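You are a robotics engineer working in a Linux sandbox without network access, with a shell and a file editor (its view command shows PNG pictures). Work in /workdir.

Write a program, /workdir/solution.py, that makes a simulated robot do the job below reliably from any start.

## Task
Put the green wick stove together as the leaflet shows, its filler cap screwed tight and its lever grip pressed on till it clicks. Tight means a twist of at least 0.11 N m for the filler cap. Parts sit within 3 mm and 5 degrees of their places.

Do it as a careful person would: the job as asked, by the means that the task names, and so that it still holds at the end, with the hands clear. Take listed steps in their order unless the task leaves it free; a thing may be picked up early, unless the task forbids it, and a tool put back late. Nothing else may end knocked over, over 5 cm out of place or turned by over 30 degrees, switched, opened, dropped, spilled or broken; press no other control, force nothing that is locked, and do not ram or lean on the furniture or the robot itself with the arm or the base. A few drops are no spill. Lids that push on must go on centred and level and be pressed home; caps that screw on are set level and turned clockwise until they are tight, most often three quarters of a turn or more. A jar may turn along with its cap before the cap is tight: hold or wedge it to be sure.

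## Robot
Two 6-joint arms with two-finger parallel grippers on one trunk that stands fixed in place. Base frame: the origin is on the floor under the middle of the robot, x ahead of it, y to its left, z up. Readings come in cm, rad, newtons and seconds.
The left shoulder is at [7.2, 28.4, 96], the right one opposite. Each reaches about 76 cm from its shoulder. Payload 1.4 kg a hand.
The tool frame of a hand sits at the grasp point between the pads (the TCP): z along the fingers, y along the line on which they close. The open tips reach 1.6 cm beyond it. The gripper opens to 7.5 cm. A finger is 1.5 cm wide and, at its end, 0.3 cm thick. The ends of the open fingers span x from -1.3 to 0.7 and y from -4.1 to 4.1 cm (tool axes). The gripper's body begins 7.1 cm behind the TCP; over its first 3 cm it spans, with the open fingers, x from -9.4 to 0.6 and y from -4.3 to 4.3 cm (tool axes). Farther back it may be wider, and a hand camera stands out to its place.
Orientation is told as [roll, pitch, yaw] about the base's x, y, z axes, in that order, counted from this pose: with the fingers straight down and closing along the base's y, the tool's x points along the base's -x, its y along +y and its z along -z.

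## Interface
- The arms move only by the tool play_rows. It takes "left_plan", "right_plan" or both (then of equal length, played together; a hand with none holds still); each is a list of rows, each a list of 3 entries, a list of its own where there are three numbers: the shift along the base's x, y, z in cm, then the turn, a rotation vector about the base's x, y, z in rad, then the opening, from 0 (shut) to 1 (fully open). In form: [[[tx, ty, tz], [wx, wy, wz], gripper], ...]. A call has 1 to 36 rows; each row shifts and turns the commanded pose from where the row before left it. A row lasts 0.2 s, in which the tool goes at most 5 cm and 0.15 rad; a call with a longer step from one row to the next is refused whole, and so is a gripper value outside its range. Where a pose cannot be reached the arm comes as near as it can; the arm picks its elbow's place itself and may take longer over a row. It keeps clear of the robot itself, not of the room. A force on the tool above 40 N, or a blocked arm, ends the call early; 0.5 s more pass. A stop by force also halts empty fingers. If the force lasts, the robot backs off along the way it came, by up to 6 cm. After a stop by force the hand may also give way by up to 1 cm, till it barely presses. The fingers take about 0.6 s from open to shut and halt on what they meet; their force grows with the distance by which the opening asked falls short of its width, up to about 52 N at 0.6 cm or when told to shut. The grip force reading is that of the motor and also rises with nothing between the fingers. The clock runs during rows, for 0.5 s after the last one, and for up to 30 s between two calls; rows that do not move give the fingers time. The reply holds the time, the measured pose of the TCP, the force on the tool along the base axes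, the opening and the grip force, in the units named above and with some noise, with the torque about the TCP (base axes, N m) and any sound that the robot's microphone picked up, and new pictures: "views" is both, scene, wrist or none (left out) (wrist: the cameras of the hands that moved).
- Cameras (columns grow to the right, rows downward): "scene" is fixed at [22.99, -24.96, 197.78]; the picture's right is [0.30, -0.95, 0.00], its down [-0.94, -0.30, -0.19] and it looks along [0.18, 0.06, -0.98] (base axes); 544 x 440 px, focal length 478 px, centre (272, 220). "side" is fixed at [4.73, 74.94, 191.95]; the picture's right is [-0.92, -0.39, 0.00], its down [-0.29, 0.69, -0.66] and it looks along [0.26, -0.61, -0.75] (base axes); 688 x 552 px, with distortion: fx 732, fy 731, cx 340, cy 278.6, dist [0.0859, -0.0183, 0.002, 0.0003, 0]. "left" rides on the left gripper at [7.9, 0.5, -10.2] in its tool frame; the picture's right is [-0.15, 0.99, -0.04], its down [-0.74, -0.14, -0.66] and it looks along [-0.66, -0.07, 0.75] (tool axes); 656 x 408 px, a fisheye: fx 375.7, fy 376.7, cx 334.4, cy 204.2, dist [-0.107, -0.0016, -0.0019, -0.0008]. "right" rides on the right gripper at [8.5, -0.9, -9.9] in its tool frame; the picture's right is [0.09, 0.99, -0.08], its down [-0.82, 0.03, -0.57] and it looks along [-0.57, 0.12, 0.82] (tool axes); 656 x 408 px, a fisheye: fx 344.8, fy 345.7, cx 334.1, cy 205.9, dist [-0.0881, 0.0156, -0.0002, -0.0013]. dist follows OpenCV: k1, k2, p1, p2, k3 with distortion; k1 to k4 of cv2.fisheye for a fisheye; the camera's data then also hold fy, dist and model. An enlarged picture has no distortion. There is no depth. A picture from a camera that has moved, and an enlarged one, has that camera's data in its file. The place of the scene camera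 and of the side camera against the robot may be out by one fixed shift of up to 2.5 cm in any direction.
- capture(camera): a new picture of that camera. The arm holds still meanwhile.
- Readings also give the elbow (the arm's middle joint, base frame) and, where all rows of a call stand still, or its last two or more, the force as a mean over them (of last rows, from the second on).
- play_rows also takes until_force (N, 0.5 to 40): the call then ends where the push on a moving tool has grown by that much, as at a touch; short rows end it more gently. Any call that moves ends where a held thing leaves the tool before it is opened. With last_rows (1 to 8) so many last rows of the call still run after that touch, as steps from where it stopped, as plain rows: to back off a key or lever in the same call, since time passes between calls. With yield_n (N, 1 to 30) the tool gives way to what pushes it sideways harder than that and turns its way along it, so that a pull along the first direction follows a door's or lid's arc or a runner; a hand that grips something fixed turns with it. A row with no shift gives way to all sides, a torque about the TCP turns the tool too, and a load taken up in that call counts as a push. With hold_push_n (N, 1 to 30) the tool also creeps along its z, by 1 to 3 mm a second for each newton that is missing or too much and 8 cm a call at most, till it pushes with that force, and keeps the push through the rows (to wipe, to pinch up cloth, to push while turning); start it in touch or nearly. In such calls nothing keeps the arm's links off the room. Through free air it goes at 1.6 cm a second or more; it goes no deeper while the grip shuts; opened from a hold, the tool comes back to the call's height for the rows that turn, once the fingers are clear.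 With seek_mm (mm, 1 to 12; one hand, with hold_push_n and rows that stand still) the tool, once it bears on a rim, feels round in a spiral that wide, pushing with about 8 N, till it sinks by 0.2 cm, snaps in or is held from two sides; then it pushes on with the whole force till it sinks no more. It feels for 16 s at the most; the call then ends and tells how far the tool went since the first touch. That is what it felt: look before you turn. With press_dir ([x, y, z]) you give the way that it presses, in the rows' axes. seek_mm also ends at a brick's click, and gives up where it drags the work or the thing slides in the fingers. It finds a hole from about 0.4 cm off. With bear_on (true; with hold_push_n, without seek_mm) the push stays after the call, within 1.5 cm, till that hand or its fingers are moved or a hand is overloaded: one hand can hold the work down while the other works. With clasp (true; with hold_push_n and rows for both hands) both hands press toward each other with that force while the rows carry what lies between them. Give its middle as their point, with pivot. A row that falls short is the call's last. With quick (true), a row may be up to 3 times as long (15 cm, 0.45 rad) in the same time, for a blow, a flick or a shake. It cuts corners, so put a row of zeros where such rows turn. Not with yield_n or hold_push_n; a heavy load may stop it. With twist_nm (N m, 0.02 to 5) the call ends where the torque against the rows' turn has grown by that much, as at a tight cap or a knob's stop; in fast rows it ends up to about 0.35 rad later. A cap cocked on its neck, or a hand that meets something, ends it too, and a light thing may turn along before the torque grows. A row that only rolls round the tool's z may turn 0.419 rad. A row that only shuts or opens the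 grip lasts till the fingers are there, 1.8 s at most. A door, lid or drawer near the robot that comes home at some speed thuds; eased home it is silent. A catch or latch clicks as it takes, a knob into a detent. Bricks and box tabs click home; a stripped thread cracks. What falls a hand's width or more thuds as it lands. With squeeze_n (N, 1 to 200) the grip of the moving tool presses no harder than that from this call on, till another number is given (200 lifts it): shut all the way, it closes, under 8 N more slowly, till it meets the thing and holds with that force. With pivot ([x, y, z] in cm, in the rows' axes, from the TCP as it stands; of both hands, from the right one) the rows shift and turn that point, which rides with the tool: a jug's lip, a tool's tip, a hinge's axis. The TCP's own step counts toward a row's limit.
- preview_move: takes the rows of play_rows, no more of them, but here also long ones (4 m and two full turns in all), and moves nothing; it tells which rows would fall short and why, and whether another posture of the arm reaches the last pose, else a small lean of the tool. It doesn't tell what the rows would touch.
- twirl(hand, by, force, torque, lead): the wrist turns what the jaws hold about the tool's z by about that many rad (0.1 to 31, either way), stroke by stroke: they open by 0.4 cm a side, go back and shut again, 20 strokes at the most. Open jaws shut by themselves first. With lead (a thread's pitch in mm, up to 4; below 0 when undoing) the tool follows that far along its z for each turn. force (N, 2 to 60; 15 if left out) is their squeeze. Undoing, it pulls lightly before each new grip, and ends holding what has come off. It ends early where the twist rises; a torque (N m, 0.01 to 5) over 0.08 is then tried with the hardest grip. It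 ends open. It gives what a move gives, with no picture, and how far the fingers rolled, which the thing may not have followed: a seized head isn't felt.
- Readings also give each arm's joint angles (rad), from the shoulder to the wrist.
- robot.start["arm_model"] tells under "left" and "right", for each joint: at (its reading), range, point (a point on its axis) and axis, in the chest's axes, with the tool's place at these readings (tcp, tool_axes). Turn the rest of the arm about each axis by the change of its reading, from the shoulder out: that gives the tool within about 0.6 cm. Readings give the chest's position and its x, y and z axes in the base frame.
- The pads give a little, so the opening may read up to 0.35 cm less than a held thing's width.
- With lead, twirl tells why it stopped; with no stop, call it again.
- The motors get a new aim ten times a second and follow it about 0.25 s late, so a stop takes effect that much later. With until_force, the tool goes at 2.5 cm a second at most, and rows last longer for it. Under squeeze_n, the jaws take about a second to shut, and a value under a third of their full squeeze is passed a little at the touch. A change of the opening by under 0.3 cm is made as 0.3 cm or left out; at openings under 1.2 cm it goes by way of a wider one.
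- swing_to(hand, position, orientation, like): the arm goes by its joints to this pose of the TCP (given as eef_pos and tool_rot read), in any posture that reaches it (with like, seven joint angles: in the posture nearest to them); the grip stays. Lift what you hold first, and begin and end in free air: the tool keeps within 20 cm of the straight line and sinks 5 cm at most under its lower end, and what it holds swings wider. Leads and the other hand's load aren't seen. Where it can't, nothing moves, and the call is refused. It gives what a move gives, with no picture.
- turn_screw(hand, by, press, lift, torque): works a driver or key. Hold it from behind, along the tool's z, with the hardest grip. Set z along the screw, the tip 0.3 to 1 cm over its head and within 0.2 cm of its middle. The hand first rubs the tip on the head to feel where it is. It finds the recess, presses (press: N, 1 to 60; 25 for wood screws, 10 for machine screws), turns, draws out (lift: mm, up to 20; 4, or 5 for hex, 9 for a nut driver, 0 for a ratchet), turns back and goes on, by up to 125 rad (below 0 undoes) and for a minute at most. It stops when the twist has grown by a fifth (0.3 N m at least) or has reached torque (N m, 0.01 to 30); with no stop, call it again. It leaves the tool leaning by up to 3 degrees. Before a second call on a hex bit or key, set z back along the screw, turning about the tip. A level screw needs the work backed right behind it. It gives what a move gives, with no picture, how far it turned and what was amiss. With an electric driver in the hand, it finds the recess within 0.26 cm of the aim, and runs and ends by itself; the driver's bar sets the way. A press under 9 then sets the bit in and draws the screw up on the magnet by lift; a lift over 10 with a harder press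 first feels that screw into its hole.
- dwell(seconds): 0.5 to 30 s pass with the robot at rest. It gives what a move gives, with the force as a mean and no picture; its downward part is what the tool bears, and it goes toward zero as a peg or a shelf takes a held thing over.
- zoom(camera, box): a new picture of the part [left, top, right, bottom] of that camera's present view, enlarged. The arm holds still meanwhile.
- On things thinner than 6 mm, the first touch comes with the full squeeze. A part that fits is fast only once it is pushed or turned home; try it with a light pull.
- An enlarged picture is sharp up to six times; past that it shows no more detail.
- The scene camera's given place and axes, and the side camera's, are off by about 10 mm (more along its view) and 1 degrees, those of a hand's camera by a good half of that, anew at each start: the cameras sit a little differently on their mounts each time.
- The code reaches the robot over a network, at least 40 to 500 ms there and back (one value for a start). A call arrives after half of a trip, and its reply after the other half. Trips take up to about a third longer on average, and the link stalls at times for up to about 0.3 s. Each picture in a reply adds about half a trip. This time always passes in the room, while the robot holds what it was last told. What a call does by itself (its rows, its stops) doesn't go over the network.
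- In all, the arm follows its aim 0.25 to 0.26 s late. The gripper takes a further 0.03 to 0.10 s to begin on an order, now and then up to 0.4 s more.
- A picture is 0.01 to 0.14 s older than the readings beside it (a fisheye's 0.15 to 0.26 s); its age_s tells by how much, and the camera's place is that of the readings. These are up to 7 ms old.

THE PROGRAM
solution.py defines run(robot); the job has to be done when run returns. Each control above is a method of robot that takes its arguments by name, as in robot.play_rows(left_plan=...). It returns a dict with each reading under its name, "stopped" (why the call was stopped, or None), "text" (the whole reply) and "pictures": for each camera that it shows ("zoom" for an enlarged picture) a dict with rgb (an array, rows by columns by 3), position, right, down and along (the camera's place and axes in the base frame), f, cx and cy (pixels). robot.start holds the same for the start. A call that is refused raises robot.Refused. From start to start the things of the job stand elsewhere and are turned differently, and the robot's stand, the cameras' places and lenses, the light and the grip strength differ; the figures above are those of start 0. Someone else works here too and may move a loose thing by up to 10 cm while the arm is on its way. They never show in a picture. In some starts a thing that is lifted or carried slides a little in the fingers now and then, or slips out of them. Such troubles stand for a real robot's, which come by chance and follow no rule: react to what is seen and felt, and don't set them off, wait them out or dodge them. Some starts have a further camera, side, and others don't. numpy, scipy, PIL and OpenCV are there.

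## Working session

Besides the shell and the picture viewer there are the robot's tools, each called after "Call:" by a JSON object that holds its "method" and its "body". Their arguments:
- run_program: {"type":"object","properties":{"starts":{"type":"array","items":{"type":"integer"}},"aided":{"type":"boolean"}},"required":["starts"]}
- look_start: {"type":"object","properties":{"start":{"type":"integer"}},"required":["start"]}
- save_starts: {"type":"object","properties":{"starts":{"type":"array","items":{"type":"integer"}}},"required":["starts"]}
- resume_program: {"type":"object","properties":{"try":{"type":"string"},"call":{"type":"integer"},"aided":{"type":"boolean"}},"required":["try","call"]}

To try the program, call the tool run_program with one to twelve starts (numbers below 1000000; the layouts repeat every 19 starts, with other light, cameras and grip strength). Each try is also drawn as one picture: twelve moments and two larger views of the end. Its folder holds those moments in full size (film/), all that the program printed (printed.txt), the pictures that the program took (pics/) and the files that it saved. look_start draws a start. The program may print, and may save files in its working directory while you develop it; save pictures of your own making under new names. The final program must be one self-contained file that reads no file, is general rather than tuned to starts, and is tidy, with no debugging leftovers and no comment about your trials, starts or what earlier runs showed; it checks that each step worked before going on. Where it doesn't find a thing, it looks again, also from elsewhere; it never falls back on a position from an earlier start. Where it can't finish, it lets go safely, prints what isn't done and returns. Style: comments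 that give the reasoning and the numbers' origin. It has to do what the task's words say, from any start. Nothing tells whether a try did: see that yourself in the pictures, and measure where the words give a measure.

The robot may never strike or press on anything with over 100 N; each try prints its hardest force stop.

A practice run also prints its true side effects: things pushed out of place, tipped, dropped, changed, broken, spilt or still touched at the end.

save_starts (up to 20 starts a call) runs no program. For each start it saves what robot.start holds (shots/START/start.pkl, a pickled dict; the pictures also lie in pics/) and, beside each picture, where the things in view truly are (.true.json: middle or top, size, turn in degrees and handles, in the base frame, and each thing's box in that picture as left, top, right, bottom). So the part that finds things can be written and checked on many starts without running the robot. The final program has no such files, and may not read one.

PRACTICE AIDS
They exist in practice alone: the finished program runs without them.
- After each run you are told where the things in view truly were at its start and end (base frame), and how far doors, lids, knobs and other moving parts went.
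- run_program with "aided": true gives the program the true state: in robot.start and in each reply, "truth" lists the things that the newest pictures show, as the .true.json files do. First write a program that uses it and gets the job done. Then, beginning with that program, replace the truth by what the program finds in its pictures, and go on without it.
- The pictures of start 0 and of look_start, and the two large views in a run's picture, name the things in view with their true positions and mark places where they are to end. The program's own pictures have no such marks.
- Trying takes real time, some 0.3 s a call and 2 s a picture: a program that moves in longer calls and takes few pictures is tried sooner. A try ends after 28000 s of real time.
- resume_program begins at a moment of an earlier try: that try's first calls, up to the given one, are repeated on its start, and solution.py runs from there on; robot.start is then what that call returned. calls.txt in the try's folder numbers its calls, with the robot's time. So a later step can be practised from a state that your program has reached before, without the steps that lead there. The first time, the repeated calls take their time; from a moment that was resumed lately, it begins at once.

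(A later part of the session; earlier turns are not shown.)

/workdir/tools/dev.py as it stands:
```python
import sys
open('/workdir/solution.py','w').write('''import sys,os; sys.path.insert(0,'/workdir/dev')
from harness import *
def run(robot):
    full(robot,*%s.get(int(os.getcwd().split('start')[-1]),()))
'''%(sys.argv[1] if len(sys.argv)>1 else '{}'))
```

Call:
{"method": "run_program", "body": {"starts": [118,119,120,121,122,123,124,125,126,127,128,129]}}

```text
start 118: the program ran to its end; ended at 4106 s after 1800 calls; force stops 0; side effects: none; picture: runs/047_start118/film.png
truly, at the start (base frame, cm): stove tank middle [59.6, -6.7, 78.5], turned -82.0 degrees; stove wick middle [49.3, -49.1, 79.4], turned 29.0 degrees; stove wick middle [34.4, 9.3, 79.4], turned 52.0 degrees; stove wick middle [35.0, 6.0, 79.4], turned -92.0 degrees; stove wick middle [35.7, 2.7, 79.4], turned -26.0 degrees; stove wick middle [46.8, -45.6, 79.4], turned -59.0 degrees; stove wick middle [38.1, 10.0, 79.4], turned -174.0 degrees; stove wick middle [38.7, 6.7, 79.4], turned 125.0 degrees; stove wick middle [39.4, 3.4, 79.4], turned 170.0 degrees; narrow burner sleeve middle [41.8, 22.9, 77.4], turned 106.0 degrees; wide burner sleeve middle [49.4, -30.4, 77.9], turned -97.0 degrees; heat shield middle [70.7, -34.4, 78.4], turned -109.0 degrees; flame spreader middle [41.0, 30.7, 75.1], turned -50.0 degrees; stove post middle [37.5, 13.3, 81.1], turned 134.0 degrees; stove post middle [33.8, 12.6, 81.1], turned 132.0 degrees; stove post middle [51.8, -52.5, 81.1], turned 11.0 degrees
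truly, at the end (base frame, cm): stove tank middle [61.2, -0.3, 78.5], turned -81.0 degrees; stove wick middle [64.9, -2.6, 80.0], turned 84.0 degrees; stove wick middle [60.7, -5.3, 80.0], turned 29.0 degrees; stove wick middle [62.3, 1.7, 80.0], turned 163.0 degrees; stove wick middle [64.5, 0.0, 80.0], turned -70.0 degrees; stove wick middle [58.0, -1.0, 80.0], turned 32.0 degrees; stove wick middle [58.5, -3.7, 80.0], turned 123.0 degrees; stove wick middle [59.6, 1.2, 80.0], turned 150.0 degrees; stove wick middle [63.4, -4.9, 80.0], turned 155.0 degrees; narrow burner sleeve middle [61.4, -1.8, 86.4], turned 136.0 degrees; wide burner sleeve middle [61.6, -1.8, 86.8], turned -66.0 degrees; heat shield middle [61.4, -1.8, 87.3], turned -96.0 degrees; flame spreader middle [61.4, -1.8, 90.7], turned -140.0 degrees; stove post middle [55.9, 5.1, 85.7], turned -138.0 degrees; stove post middle [58.3, -10.1, 85.7], turned 51.0 degrees; stove post middle [70.3, -0.4, 85.7], turned 63.0 degrees
grip: the tank isn't where it was
The grip has clicked at 15 N.
The cap is tight at 0.67 N m.
wick: the spreader isn't where it was
The stove is put together, with no part off by over 44% of the limits.

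start 119: the program ran to its end; ended at 1981 s after 1561 calls; force stops 0; side effects: none; picture: runs/047_start119/film.png
truly, at the start (base frame, cm): stove tank middle [53.9, 11.6, 78.3], turned -85.0 degrees; stove wick middle [45.0, -32.1, 79.2], turned 81.0 degrees; stove wick middle [44.1, -28.6, 79.2], turned 80.0 degrees; stove wick middle [43.3, -25.1, 79.2], turned -158.0 degrees; stove wick middle [42.4, -21.7, 79.2], turned 31.0 degrees; stove wick middle [41.2, -33.0, 79.2], turned 0.0 degrees; stove wick middle [40.3, -29.6, 79.2], turned 18.0 degrees; stove wick middle [39.4, -26.1, 79.2], turned -27.0 degrees; stove wick middle [38.5, -22.7, 79.2], turned -14.0 degrees; narrow burner sleeve middle [59.7, 51.7, 77.2], turned -49.0 degrees; wide burner sleeve middle [35.5, -10.8, 77.7], turned -118.0 degrees; heat shield middle [65.6, -11.5, 78.2], turned -94.0 degrees; flame spreader middle [42.5, 52.9, 74.6], turned 121.0 degrees; stove post middle [36.7, 28.4, 81.0], turned 110.0 degrees; stove post middle [37.5, 32.8, 81.0], turned 92.0 degrees; stove post middle [38.4, 37.1, 81.0], turned -143.0 degrees
truly, at the end (base frame, cm): stove tank middle [53.8, 11.5, 78.3], turned -85.0 degrees; stove wick middle [55.6, 6.7, 79.8], turned 73.0 degrees; stove wick middle [50.5, 8.1, 79.8], turned 122.0 degrees; stove wick middle [52.8, 6.4, 79.8], turned -135.0 degrees; stove wick middle [55.0, 13.6, 79.8], turned -10.0 degrees; stove wick middle [57.5, 8.9, 79.8], turned 34.0 degrees; stove wick middle [50.3, 11.0, 79.8], turned 60.0 degrees; stove wick middle [52.1, 13.3, 79.8], turned 39.0 degrees; stove wick middle [57.2, 11.7, 79.8], turned -16.0 degrees; narrow burner sleeve middle [53.8, 9.9, 86.6], turned -127.0 degrees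; wide burner sleeve middle [54.0, 10.0, 87.1], turned -130.0 degrees; heat shield middle [53.9, 9.9, 87.6], turned -91.0 degrees; flame spreader middle [53.8, 10.0, 91.2], turned -38.0 degrees; stove post middle [63.3, 10.8, 85.8], turned 10.0 degrees; stove post middle [50.0, 1.4, 85.8], turned -15.0 degrees; stove post middle [48.4, 17.6, 85.8], turned 161.0 degrees
The grip has clicked at 15 N.
The cap is tight at 0.59 N m.
wick: the left arm fell short
The stove is put together, with no part off by over 42% of the limits.

start 120: the program ran to its end; ended at 1763 s after 1658 calls; force stops 0; side effects: none; picture: runs/047_start120/film.png
truly, at the start (base frame, cm): stove tank middle [60.9, -7.7, 78.1], turned -80.0 degrees; stove wick middle [40.6, 21.7, 79.1], turned 171.0 degrees; stove wick middle [40.9, 18.2, 79.1], turned -69.0 degrees; stove wick middle [41.3, 14.7, 79.1], turned 148.0 degrees; stove wick middle [41.7, 11.2, 79.1], turned -87.0 degrees; stove wick middle [44.5, 22.1, 79.1], turned 86.0 degrees; stove wick middle [44.8, 18.6, 79.1], turned 156.0 degrees; stove wick middle [45.2, 15.1, 79.1], turned -41.0 degrees; stove wick middle [45.6, 11.6, 79.1], turned -97.0 degrees; narrow burner sleeve middle [67.0, 40.0, 77.1], turned -72.0 degrees; wide burner sleeve middle [68.0, -37.2, 77.6], turned -106.0 degrees; heat shield middle [50.0, -36.2, 78.0], turned -38.0 degrees; flame spreader middle [41.5, 37.6, 74.6], turned 109.0 degrees; stove post middle [47.2, -45.7, 80.9], turned 150.0 degrees; stove post middle [46.2, -50.1, 80.9], turned -135.0 degrees; stove post middle [45.3, -54.4, 80.9], turned -76.0 degrees
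truly, at the end (base frame, cm): stove tank middle [60.9, -7.7, 78.1], turned -80.0 degrees; stove wick middle [58.0, -11.3, 79.7], turned 157.0 degrees; stove wick middle [62.0, -5.6, 79.7], turned -103.0 degrees; stove wick middle [64.4, -7.2, 79.7], turned 104.0 degrees; stove wick middle [64.8, -10.0, 79.7], turned -61.0 degrees; stove wick middle [57.6, -8.4, 79.7], turned 29.0 degrees; stove wick middle [59.2, -6.1, 79.7], turned 129.0 degrees; stove wick middle [60.4, -12.9, 79.7], turned -77.0 degrees; stove wick middle [63.3, -12.4, 79.7], turned -112.0 degrees; narrow burner sleeve middle [61.3, -9.2, 86.4], turned -73.0 degrees; wide burner sleeve middle [61.3, -9.2, 86.9], turned -119.0 degrees; heat shield middle [61.2, -9.2, 87.4], turned 39.0 degrees; flame spreader middle [61.2, -9.2, 91.0], turned -99.0 degrees; stove post middle [70.4, -7.5, 85.7], turned -95.0 degrees; stove post middle [55.1, -2.1, 85.7], turned -13.0 degrees; stove post middle [58.1, -18.1, 85.7], turned 44.0 degrees
The grip has clicked at 18 N.
cap: it can't be seen how the cap sits in the hand
cap: the jaws missed the cap
The cap is tight at 0.45 N m.
The stove is put together, with no part off by over 61% of the limits.

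start 121: the program ran to its end; ended at 3754 s after 1522 calls; force stops 0; side effects: none; picture: runs/047_start121/film.png
truly, at the start (base frame, cm): stove tank middle [51.4, -19.7, 78.1], turned -104.0 degrees; stove wick middle [27.5, -52.9, 79.1], turned -48.0 degrees; stove wick middle [34.9, 6.8, 79.1], turned -134.0 degrees; stove wick middle [26.2, -59.8, 79.1], turned 99.0 degrees; stove wick middle [25.6, -63.2, 79.1], turned 150.0 degrees; stove wick middle [31.3, -53.6, 79.1], turned 92.0 degrees; stove wick middle [33.9, 2.6, 79.1], turned 92.0 degrees; stove wick middle [30.1, -60.4, 79.1], turned -145.0 degrees; stove wick middle [29.4, -63.9, 79.1], turned -53.0 degrees; narrow burner sleeve middle [45.6, 22.0, 77.0], turned -63.0 degrees; wide burner sleeve middle [49.3, -45.5, 77.5], turned -78.0 degrees; heat shield middle [30.3, -43.2, 78.0], turned -75.0 degrees; flame spreader middle [31.9, -30.9, 74.6], turned -98.0 degrees; stove post middle [36.0, 11.0, 80.8], turned 15.0 degrees; stove post middle [26.9, -56.3, 80.8], turned -88.0 degrees; stove post middle [30.7, -57.0, 80.8], turned 93.0 degrees
truly, at the end (base frame, cm): stove tank middle [51.4, -19.7, 78.1], turned -104.0 degrees; stove wick middle [50.4, -17.6, 79.6], turned -11.0 degrees; stove wick middle [53.2, -18.3, 79.6], turned -155.0 degrees; stove wick middle [47.3, -21.8, 79.6], turned 36.0 degrees; stove wick middle [54.7, -20.6, 79.6], turned 178.0 degrees; stove wick middle [48.9, -24.2, 79.6], turned 125.0 degrees; stove wick middle [54.0, -23.5, 79.6], turned 17.0 degrees; stove wick middle [48.1, -19.0, 79.6], turned 148.0 degrees; stove wick middle [51.7, -24.9, 79.6], turned -57.0 degrees; narrow burner sleeve middle [51.0, -21.3, 86.2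], turned 164.0 degrees; wide burner sleeve middle [51.1, -21.2, 86.7], turned -94.0 degrees; heat shield middle [51.1, -21.3, 87.2], turned -111.0 degrees; flame spreader middle [51.0, -21.3, 90.7], turned -175.0 degrees; stove post middle [44.7, -27.9, 85.5], turned -14.0 degrees; stove post middle [60.0, -23.4, 85.5], turned 4.0 degrees; stove post middle [48.4, -12.4, 85.5], turned -170.0 degrees
The grip has clicked at 15 N.
The cap is tight at 0.46 N m.
The stove is put together, with no part off by over 28% of the limits.

start 122: the program ran to its end; ended at 3593 s after 1609 calls; force stops 0; side effects: none; picture: runs/047_start122/film.png
truly, at the start (base frame, cm): stove tank middle [44.6, -25.6, 78.6], turned -93.0 degrees; stove wick middle [32.2, 2.0, 79.6], turned -37.0 degrees; stove wick middle [26.2, -55.4, 79.6], turned 71.0 degrees; stove wick middle [31.7, -4.6, 79.6], turned -143.0 degrees; stove wick middle [32.0, -1.3, 79.6], turned -176.0 degrees; stove wick middle [26.7, -59.5, 79.6], turned 76.0 degrees; stove wick middle [35.7, -1.6, 79.6], turned -1.0 degrees; stove wick middle [35.4, -4.9, 79.6], turned 71.0 degrees; stove wick middle [35.1, -8.3, 79.6], turned -132.0 degrees; narrow burner sleeve middle [35.5, 13.6, 77.6], turned 67.0 degrees; wide burner sleeve middle [52.1, -47.9, 78.1], turned -94.0 degrees; heat shield middle [37.7, -45.9, 78.5], turned -85.0 degrees; flame spreader middle [30.4, -18.4, 75.2], turned -89.0 degrees; stove post middle [31.4, -8.0, 81.2], turned -58.0 degrees; stove post middle [35.9, 1.7, 81.2], turned -176.0 degrees; stove post middle [27.3, -63.7, 81.2], turned -178.0 degrees
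truly, at the end (base frame, cm): stove tank middle [44.5, -25.6, 78.6], turned -93.0 degrees; stove wick middle [42.9, -30.3, 80.1], turned -31.0 degrees; stove wick middle [47.7, -25.8, 80.1], turned 98.0 degrees; stove wick middle [41.1, -28.3, 80.1], turned -48.0 degrees; stove wick middle [47.6, -28.6, 80.1], turned 122.0 degrees; stove wick middle [43.2, -23.8, 80.1], turned 127.0 degrees; stove wick middle [45.7, -30.3, 80.1], turned -42.0 degrees; stove wick middle [46.0, -23.9, 80.1], turned 22.0 degrees; stove wick middle [41.3, -25.6, 80.1], turned -165.0 degrees; narrow burner sleeve middle [44.4, -27.1, 86.4], turned 53.0 degrees; wide burner sleeve middle [44.5, -27.0, 86.9], turned -60.0 degrees; heat shield middle [44.4, -27.0, 87.4], turned -134.0 degrees; flame spreader middle [44.5, -27.0, 90.8], turned -77.0 degrees; stove post middle [40.4, -19.2, 85.7], turned -81.0 degrees; stove post middle [39.7, -34.5, 85.7], turned 161.0 degrees; stove post middle [53.3, -27.5, 85.7], turned -31.0 degrees
The grip has clicked at 15 N.
The cap is tight at 0.52 N m.
ring: stopped in row 3 (right hand): the held thing left the tool; the commanded pose is now the measured one
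The stove is put together, with no part off by over 34% of the limits.

start 123: the program ran to its end; ended at 4562 s after 2097 calls; force stops 0; side effects: none; picture: runs/047_start123/film.png
truly, at the start (base frame, cm): stove tank middle [59.7, -7.6, 78.0], turned -97.0 degrees; stove wick middle [47.2, -50.5, 79.0], turned -51.0 degrees; stove wick middle [49.1, -46.7, 79.0], turned -79.0 degrees; stove wick middle [36.6, 19.5, 79.0], turned 43.0 degrees; stove wick middle [37.1, 9.4, 79.0], turned 26.0 degrees; stove wick middle [40.4, 19.7, 79.0], turned -15.0 degrees; stove wick middle [40.5, 16.3, 79.0], turned -139.0 degrees; stove wick middle [40.7, 13.0, 79.0], turned -166.0 degrees; stove wick middle [40.9, 9.6, 79.0], turned -7.0 degrees; narrow burner sleeve middle [55.6, 38.3, 77.0], turned -146.0 degrees; wide burner sleeve middle [44.5, -32.3, 77.5], turned 159.0 degrees; heat shield middle [70.5, -27.6, 77.9], turned -2.0 degrees; flame spreader middle [55.3, -33.9, 74.6], turned -85.0 degrees; stove post middle [50.9, -42.9, 80.6], turned 97.0 degrees; stove post middle [37.0, 12.8, 80.6], turned 128.0 degrees; stove post middle [36.8, 16.2, 80.6], turned 173.0 degrees
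truly, at the end (base frame, cm): stove tank middle [56.3, -7.3, 78.0], turned -99.0 degrees; stove wick middle [59.5, -8.0, 79.5], turned -48.0 degrees; stove wick middle [56.9, -12.3, 79.5], turned -72.0 degrees; stove wick middle [53.0, -6.9, 79.5], turned 65.0 degrees; stove wick middle [57.9, -5.8, 79.5], turned 8.0 degrees; stove wick middle [54.2, -11.8, 79.5], turned -77.0 degrees; stove wick middle [52.6, -9.7, 79.5], turned 172.0 degrees; stove wick middle [55.2, -5.3, 79.5], turned 140.0 degrees; stove wick middle [59.1, -10.7, 79.5], turned -18.0 degrees; narrow burner sleeve middle [56.0, -8.8, 85.9], turned 161.0 degrees; wide burner sleeve middle [56.2, -8.7, 86.4], turned -154.0 degrees; heat shield middle [56.0, -8.7, 86.8], turned -2.0 degrees; flame spreader middle [56.1, -8.9, 90.2], turned 7.0 degrees; stove post middle [50.5, -15.7, 85.2], turned 118.0 degrees; stove post middle [52.8, -0.5, 85.2], turned 40.0 degrees; stove post middle [64.8, -10.1, 85.2], turned -137.0 degrees
grip: the spreader isn't where it was
grip: something is in the right hand's way
The grip has clicked at 15 N.
The cap is tight at 0.65 N m.
shield: the ring isn't where it was
ring: something is in the right hand's way
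ring: the ring isn't where it was
The stove is put together, with no part off by over 53% of the limits.

start 124: the program ran to its end; ended at 1344 s after 1339 calls; force stops 0; side effects: none; picture: runs/047_start124/film.png
truly, at the start (base frame, cm): stove tank middle [41.8, -10.6, 78.8], turned -100.0 degrees; stove wick middle [29.9, -57.7, 79.8], turned -34.0 degrees; stove wick middle [29.5, -54.2, 79.8], turned 142.0 degrees; stove wick middle [29.2, -50.6, 79.8], turned 6.0 degrees; stove wick middle [28.9, -47.1, 79.8], turned -9.0 degrees; stove wick middle [26.0, -58.1, 79.8], turned -20.0 degrees; stove wick middle [25.6, -54.5, 79.8], turned -171.0 degrees; stove wick middle [25.3, -51.0, 79.8], turned 47.0 degrees; stove wick middle [24.9, -47.5, 79.8], turned 84.0 degrees; narrow burner sleeve middle [42.5, 30.9, 77.7], turned -77.0 degrees; wide burner sleeve middle [35.3, -33.3, 78.2], turned 26.0 degrees; heat shield middle [61.1, -33.1, 78.7], turned -168.0 degrees; flame spreader middle [23.4, -29.5, 75.2], turned 111.0 degrees; stove post middle [28.4, 6.6, 81.5], turned 107.0 degrees; stove post middle [27.6, 10.9, 81.5], turned -143.0 degrees; stove post middle [26.8, 15.3, 81.5], turned 144.0 degrees
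truly, at the end (base frame, cm): stove tank middle [41.7, -10.6, 78.8], turned -100.0 degrees; stove wick middle [37.8, -12.9, 80.4], turned -6.0 degrees; stove wick middle [40.7, -8.5, 80.4], turned -65.0 degrees; stove wick middle [39.4, -15.2, 80.4], turned 160.0 degrees; stove wick middle [38.3, -10.0, 80.4], turned 117.0 degrees; stove wick middle [45.0, -11.4, 80.4], turned 21.0 degrees; stove wick middle [42.2, -15.8, 80.4], turned -47.0 degrees; stove wick middle [43.5, -8.9, 80.4], turned 178.0 degrees; stove wick middle [44.6, -14.2, 80.4], turned -158.0 degrees; narrow burner sleeve middle [41.4, -12.2, 87.1], turned 134.0 degrees; wide burner sleeve middle [41.6, -12.1, 87.6], turned 105.0 degrees; heat shield middle [41.4, -12.1, 88.1], turned -93.0 degrees; flame spreader middle [41.5, -12.2, 91.7], turned 175.0 degrees; stove post middle [35.4, -19.3, 86.3], turned 66.0 degrees; stove post middle [38.3, -3.3, 86.3], turned 145.0 degrees; stove post middle [50.7, -13.8, 86.3], turned 66.0 degrees
The grip has clicked at 12 N.
The cap is tight at 0.44 N m.
The stove is put together, with no part off by over 45% of the limits.

start 125: the simulator could not run this start; take another

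start 126: the simulator could not run this start; take another

start 127: the program ran to its end; ended at 2017 s after 1553 calls; force stops 0; side effects: none; picture: runs/047_start127/film.png
truly, at the start (base frame, cm): stove tank middle [40.8, -4.5, 79.2], turned -90.0 degrees; stove wick middle [27.0, 27.4, 80.2], turned -14.0 degrees; stove wick middle [26.3, 23.9, 80.2], turned -21.0 degrees; stove wick middle [25.5, 20.5, 80.2], turned -80.0 degrees; stove wick middle [24.7, 17.1, 80.2], turned -176.0 degrees; stove wick middle [30.9, 26.5, 80.2], turned -165.0 degrees; stove wick middle [30.1, 23.1, 80.2], turned -58.0 degrees; stove wick middle [29.3, 19.6, 80.2], turned 58.0 degrees; stove wick middle [28.5, 16.2, 80.2], turned -20.0 degrees; narrow burner sleeve middle [38.7, 46.9, 78.1], turned 117.0 degrees; wide burner sleeve middle [28.8, -27.0, 78.6], turned 98.0 degrees; heat shield middle [49.0, -25.5, 79.1], turned 24.0 degrees; flame spreader middle [30.2, 34.0, 75.6], turned -76.0 degrees; stove post middle [28.2, -39.6, 81.9], turned 87.0 degrees; stove post middle [30.3, -43.4, 81.9], turned -95.0 degrees; stove post middle [32.5, -47.3, 81.9], turned 116.0 degrees
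truly, at the end (base frame, cm): stove tank middle [44.0, 2.8, 79.2], turned -90.0 degrees; stove wick middle [40.5, -0.2, 80.8], turned -13.0 degrees; stove wick middle [40.5, 2.6, 80.8], turned -5.0 degrees; stove wick middle [42.6, -2.3, 80.8], turned -149.0 degrees; stove wick middle [45.4, -2.2, 80.8], turned 86.0 degrees; stove wick middle [47.4, 2.5, 80.8], turned 134.0 degrees; stove wick middle [45.3, 4.6, 80.8], turned 16.0 degrees; stove wick middle [42.5, 4.6, 80.8], turned 139.0 degrees; stove wick middle [47.4, -0.3, 80.8], turned 23.0 degrees; narrow burner sleeve middle [44.0, 1.2, 87.4], turned -4.0 degrees; wide burner sleeve middle [44.1, 1.1, 87.9], turned 128.0 degrees; heat shield middle [44.0, 1.3, 88.4], turned -5.0 degrees; flame spreader middle [44.0, 1.2, 92.0], turned -46.0 degrees; stove post middle [53.3, 1.2, 86.7], turned -170.0 degrees; stove post middle [39.4, -6.9, 86.7], turned 2.0 degrees; stove post middle [39.3, 9.2, 86.7], turned -164.0 degrees
The grip has clicked at 21 N.
The cap is tight at 0.61 N m.
ring: stopped in row 21 (right hand): the held thing left the tool; the commanded pose is now the measured one
stand: stopped in row 4 (left hand): the held thing left the tool; the commanded pose is now the measured one
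The stove is put together, with no part off by over 28% of the limits.

start 128: the program ran to its end; ended at 4302 s after 1753 calls; force stops 0; side effects: none; picture: runs/047_start128/film.png
truly, at the start (base frame, cm): stove tank middle [48.6, -25.2, 79.0], turned -112.0 degrees; stove wick middle [33.5, 5.3, 80.0], turned -78.0 degrees; stove wick middle [32.9, 1.9, 80.0], turned 2.0 degrees; stove wick middle [32.4, -1.6, 80.0], turned -115.0 degrees; stove wick middle [28.7, -61.3, 80.0], turned -9.0 degrees; stove wick middle [37.4, 4.7, 80.0], turned 33.0 degrees; stove wick middle [30.8, -69.9, 80.0], turned -140.0 degrees; stove wick middle [29.7, -65.6, 80.0], turned 179.0 degrees; stove wick middle [35.7, -5.7, 80.0], turned 48.0 degrees; narrow burner sleeve middle [49.2, 19.9, 77.9], turned -147.0 degrees; wide burner sleeve middle [33.0, -49.9, 78.4], turned 171.0 degrees; heat shield middle [50.0, -50.6, 78.9], turned 3.0 degrees; flame spreader middle [62.1, -42.0, 75.4], turned -177.0 degrees; stove post middle [31.8, -5.1, 81.7], turned 49.0 degrees; stove post middle [36.2, -2.2, 81.7], turned -155.0 degrees; stove post middle [36.8, 1.2, 81.7], turned -63.0 degrees
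truly, at the end (base frame, cm): stove tank middle [48.6, -25.3, 79.0], turned -111.0 degrees; stove wick middle [50.8, -29.3, 80.6], turned 140.0 degrees; stove wick middle [47.9, -23.0, 80.6], turned 17.0 degrees; stove wick middle [44.3, -26.8, 80.6], turned -121.0 degrees; stove wick middle [51.7, -26.7, 80.6], turned 29.0 degrees; stove wick middle [45.4, -24.1, 80.6], turned 10.0 degrees; stove wick middle [48.0, -30.5, 80.6], turned -110.0 degrees; stove wick middle [50.6, -24.0, 80.6], turned -111.0 degrees; stove wick middle [45.4, -29.4, 80.6], turned -87.0 degrees; narrow burner sleeve middle [48.0, -26.6, 87.2], turned 118.0 degrees; wide burner sleeve middle [48.1, -26.7, 87.7], turned -81.0 degrees; heat shield middle [48.1, -26.7, 88.2], turned 22.0 degrees; flame spreader middle [48.0, -26.7, 91.8], turned -161.0 degrees; stove post middle [56.7, -30.1, 86.5], turned -19.0 degrees; stove post middle [46.6, -17.5, 86.5], turned 139.0 degrees; stove post middle [40.7, -32.5, 86.5], turned -112.0 degrees
The grip has clicked at 15 N.
The cap is tight at 0.49 N m.
spreader: the spreader doesn't sit well
shield: the shield isn't where it was
post: it can't be seen whether the post comes out of its rack
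The stove is put together, with no part off by over 35% of the limits.

start 129: the program ran to its end; ended at 1667 s after 1358 calls; force stops 0; side effects: none; picture: runs/047_start129/film.png
truly, at the start (base frame, cm): stove tank middle [42.7, -21.0, 79.5], turned -87.0 degrees; stove wick middle [27.9, 1.8, 80.5], turned -127.0 degrees; stove wick middle [26.9, -1.6, 80.5], turned -59.0 degrees; stove wick middle [25.9, -5.0, 80.5], turned -141.0 degrees; stove wick middle [24.9, -8.5, 80.5], turned 178.0 degrees; stove wick middle [31.7, 0.7, 80.5], turned 92.0 degrees; stove wick middle [30.7, -2.7, 80.5], turned -58.0 degrees; stove wick middle [29.7, -6.2, 80.5], turned -92.0 degrees; stove wick middle [28.7, -9.6, 80.5], turned 53.0 degrees; narrow burner sleeve middle [31.0, 11.3, 78.4], turned -89.0 degrees; wide burner sleeve middle [48.9, -50.6, 78.9], turned -157.0 degrees; heat shield middle [22.1, -47.5, 79.4], turned -65.0 degrees; flame spreader middle [31.7, 23.2, 75.9], turned 107.0 degrees; stove post middle [26.0, -61.0, 82.2], turned -91.0 degrees; stove post middle [24.9, -65.3, 82.2], turned 147.0 degrees; stove post middle [23.9, -69.7, 82.2], turned 125.0 degrees
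truly, at the end (base frame, cm): stove tank middle [42.7, -20.9, 79.5], turned -87.0 degrees; stove wick middle [41.2, -19.1, 81.1], turned 143.0 degrees; stove wick middle [39.4, -24.1, 81.1], turned 156.0 degrees; stove wick middle [46.2, -20.9, 81.1], turned 78.0 degrees; stove wick middle [46.3, -23.8, 81.1], turned 40.0 degrees; stove wick middle [44.4, -25.9, 81.1], turned 18.0 degrees; stove wick middle [44.1, -19.0, 81.1], turned -132.0 degrees; stove wick middle [41.5, -26.1, 81.1], turned -178.0 degrees; stove wick middle [39.3, -21.2, 81.1], turned -27.0 degrees; narrow burner sleeve middle [42.8, -22.5, 87.8], turned -156.0 degrees; wide burner sleeve middle [42.9, -22.5, 88.3], turned -83.0 degrees; heat shield middle [42.8, -22.4, 88.8], turned -98.0 degrees; flame spreader middle [42.8, -22.6, 92.5], turned -26.0 degrees; stove post middle [37.7, -14.6, 87.1], turned 3.0 degrees; stove post middle [38.4, -30.9, 87.1], turned -135.0 degrees; stove post middle [52.2, -22.1, 87.1], turned -164.0 degrees
The grip has clicked at 18 N.
The cap is tight at 0.41 N m.
The stove is put together, with no part off by over 41% of the limits.
```

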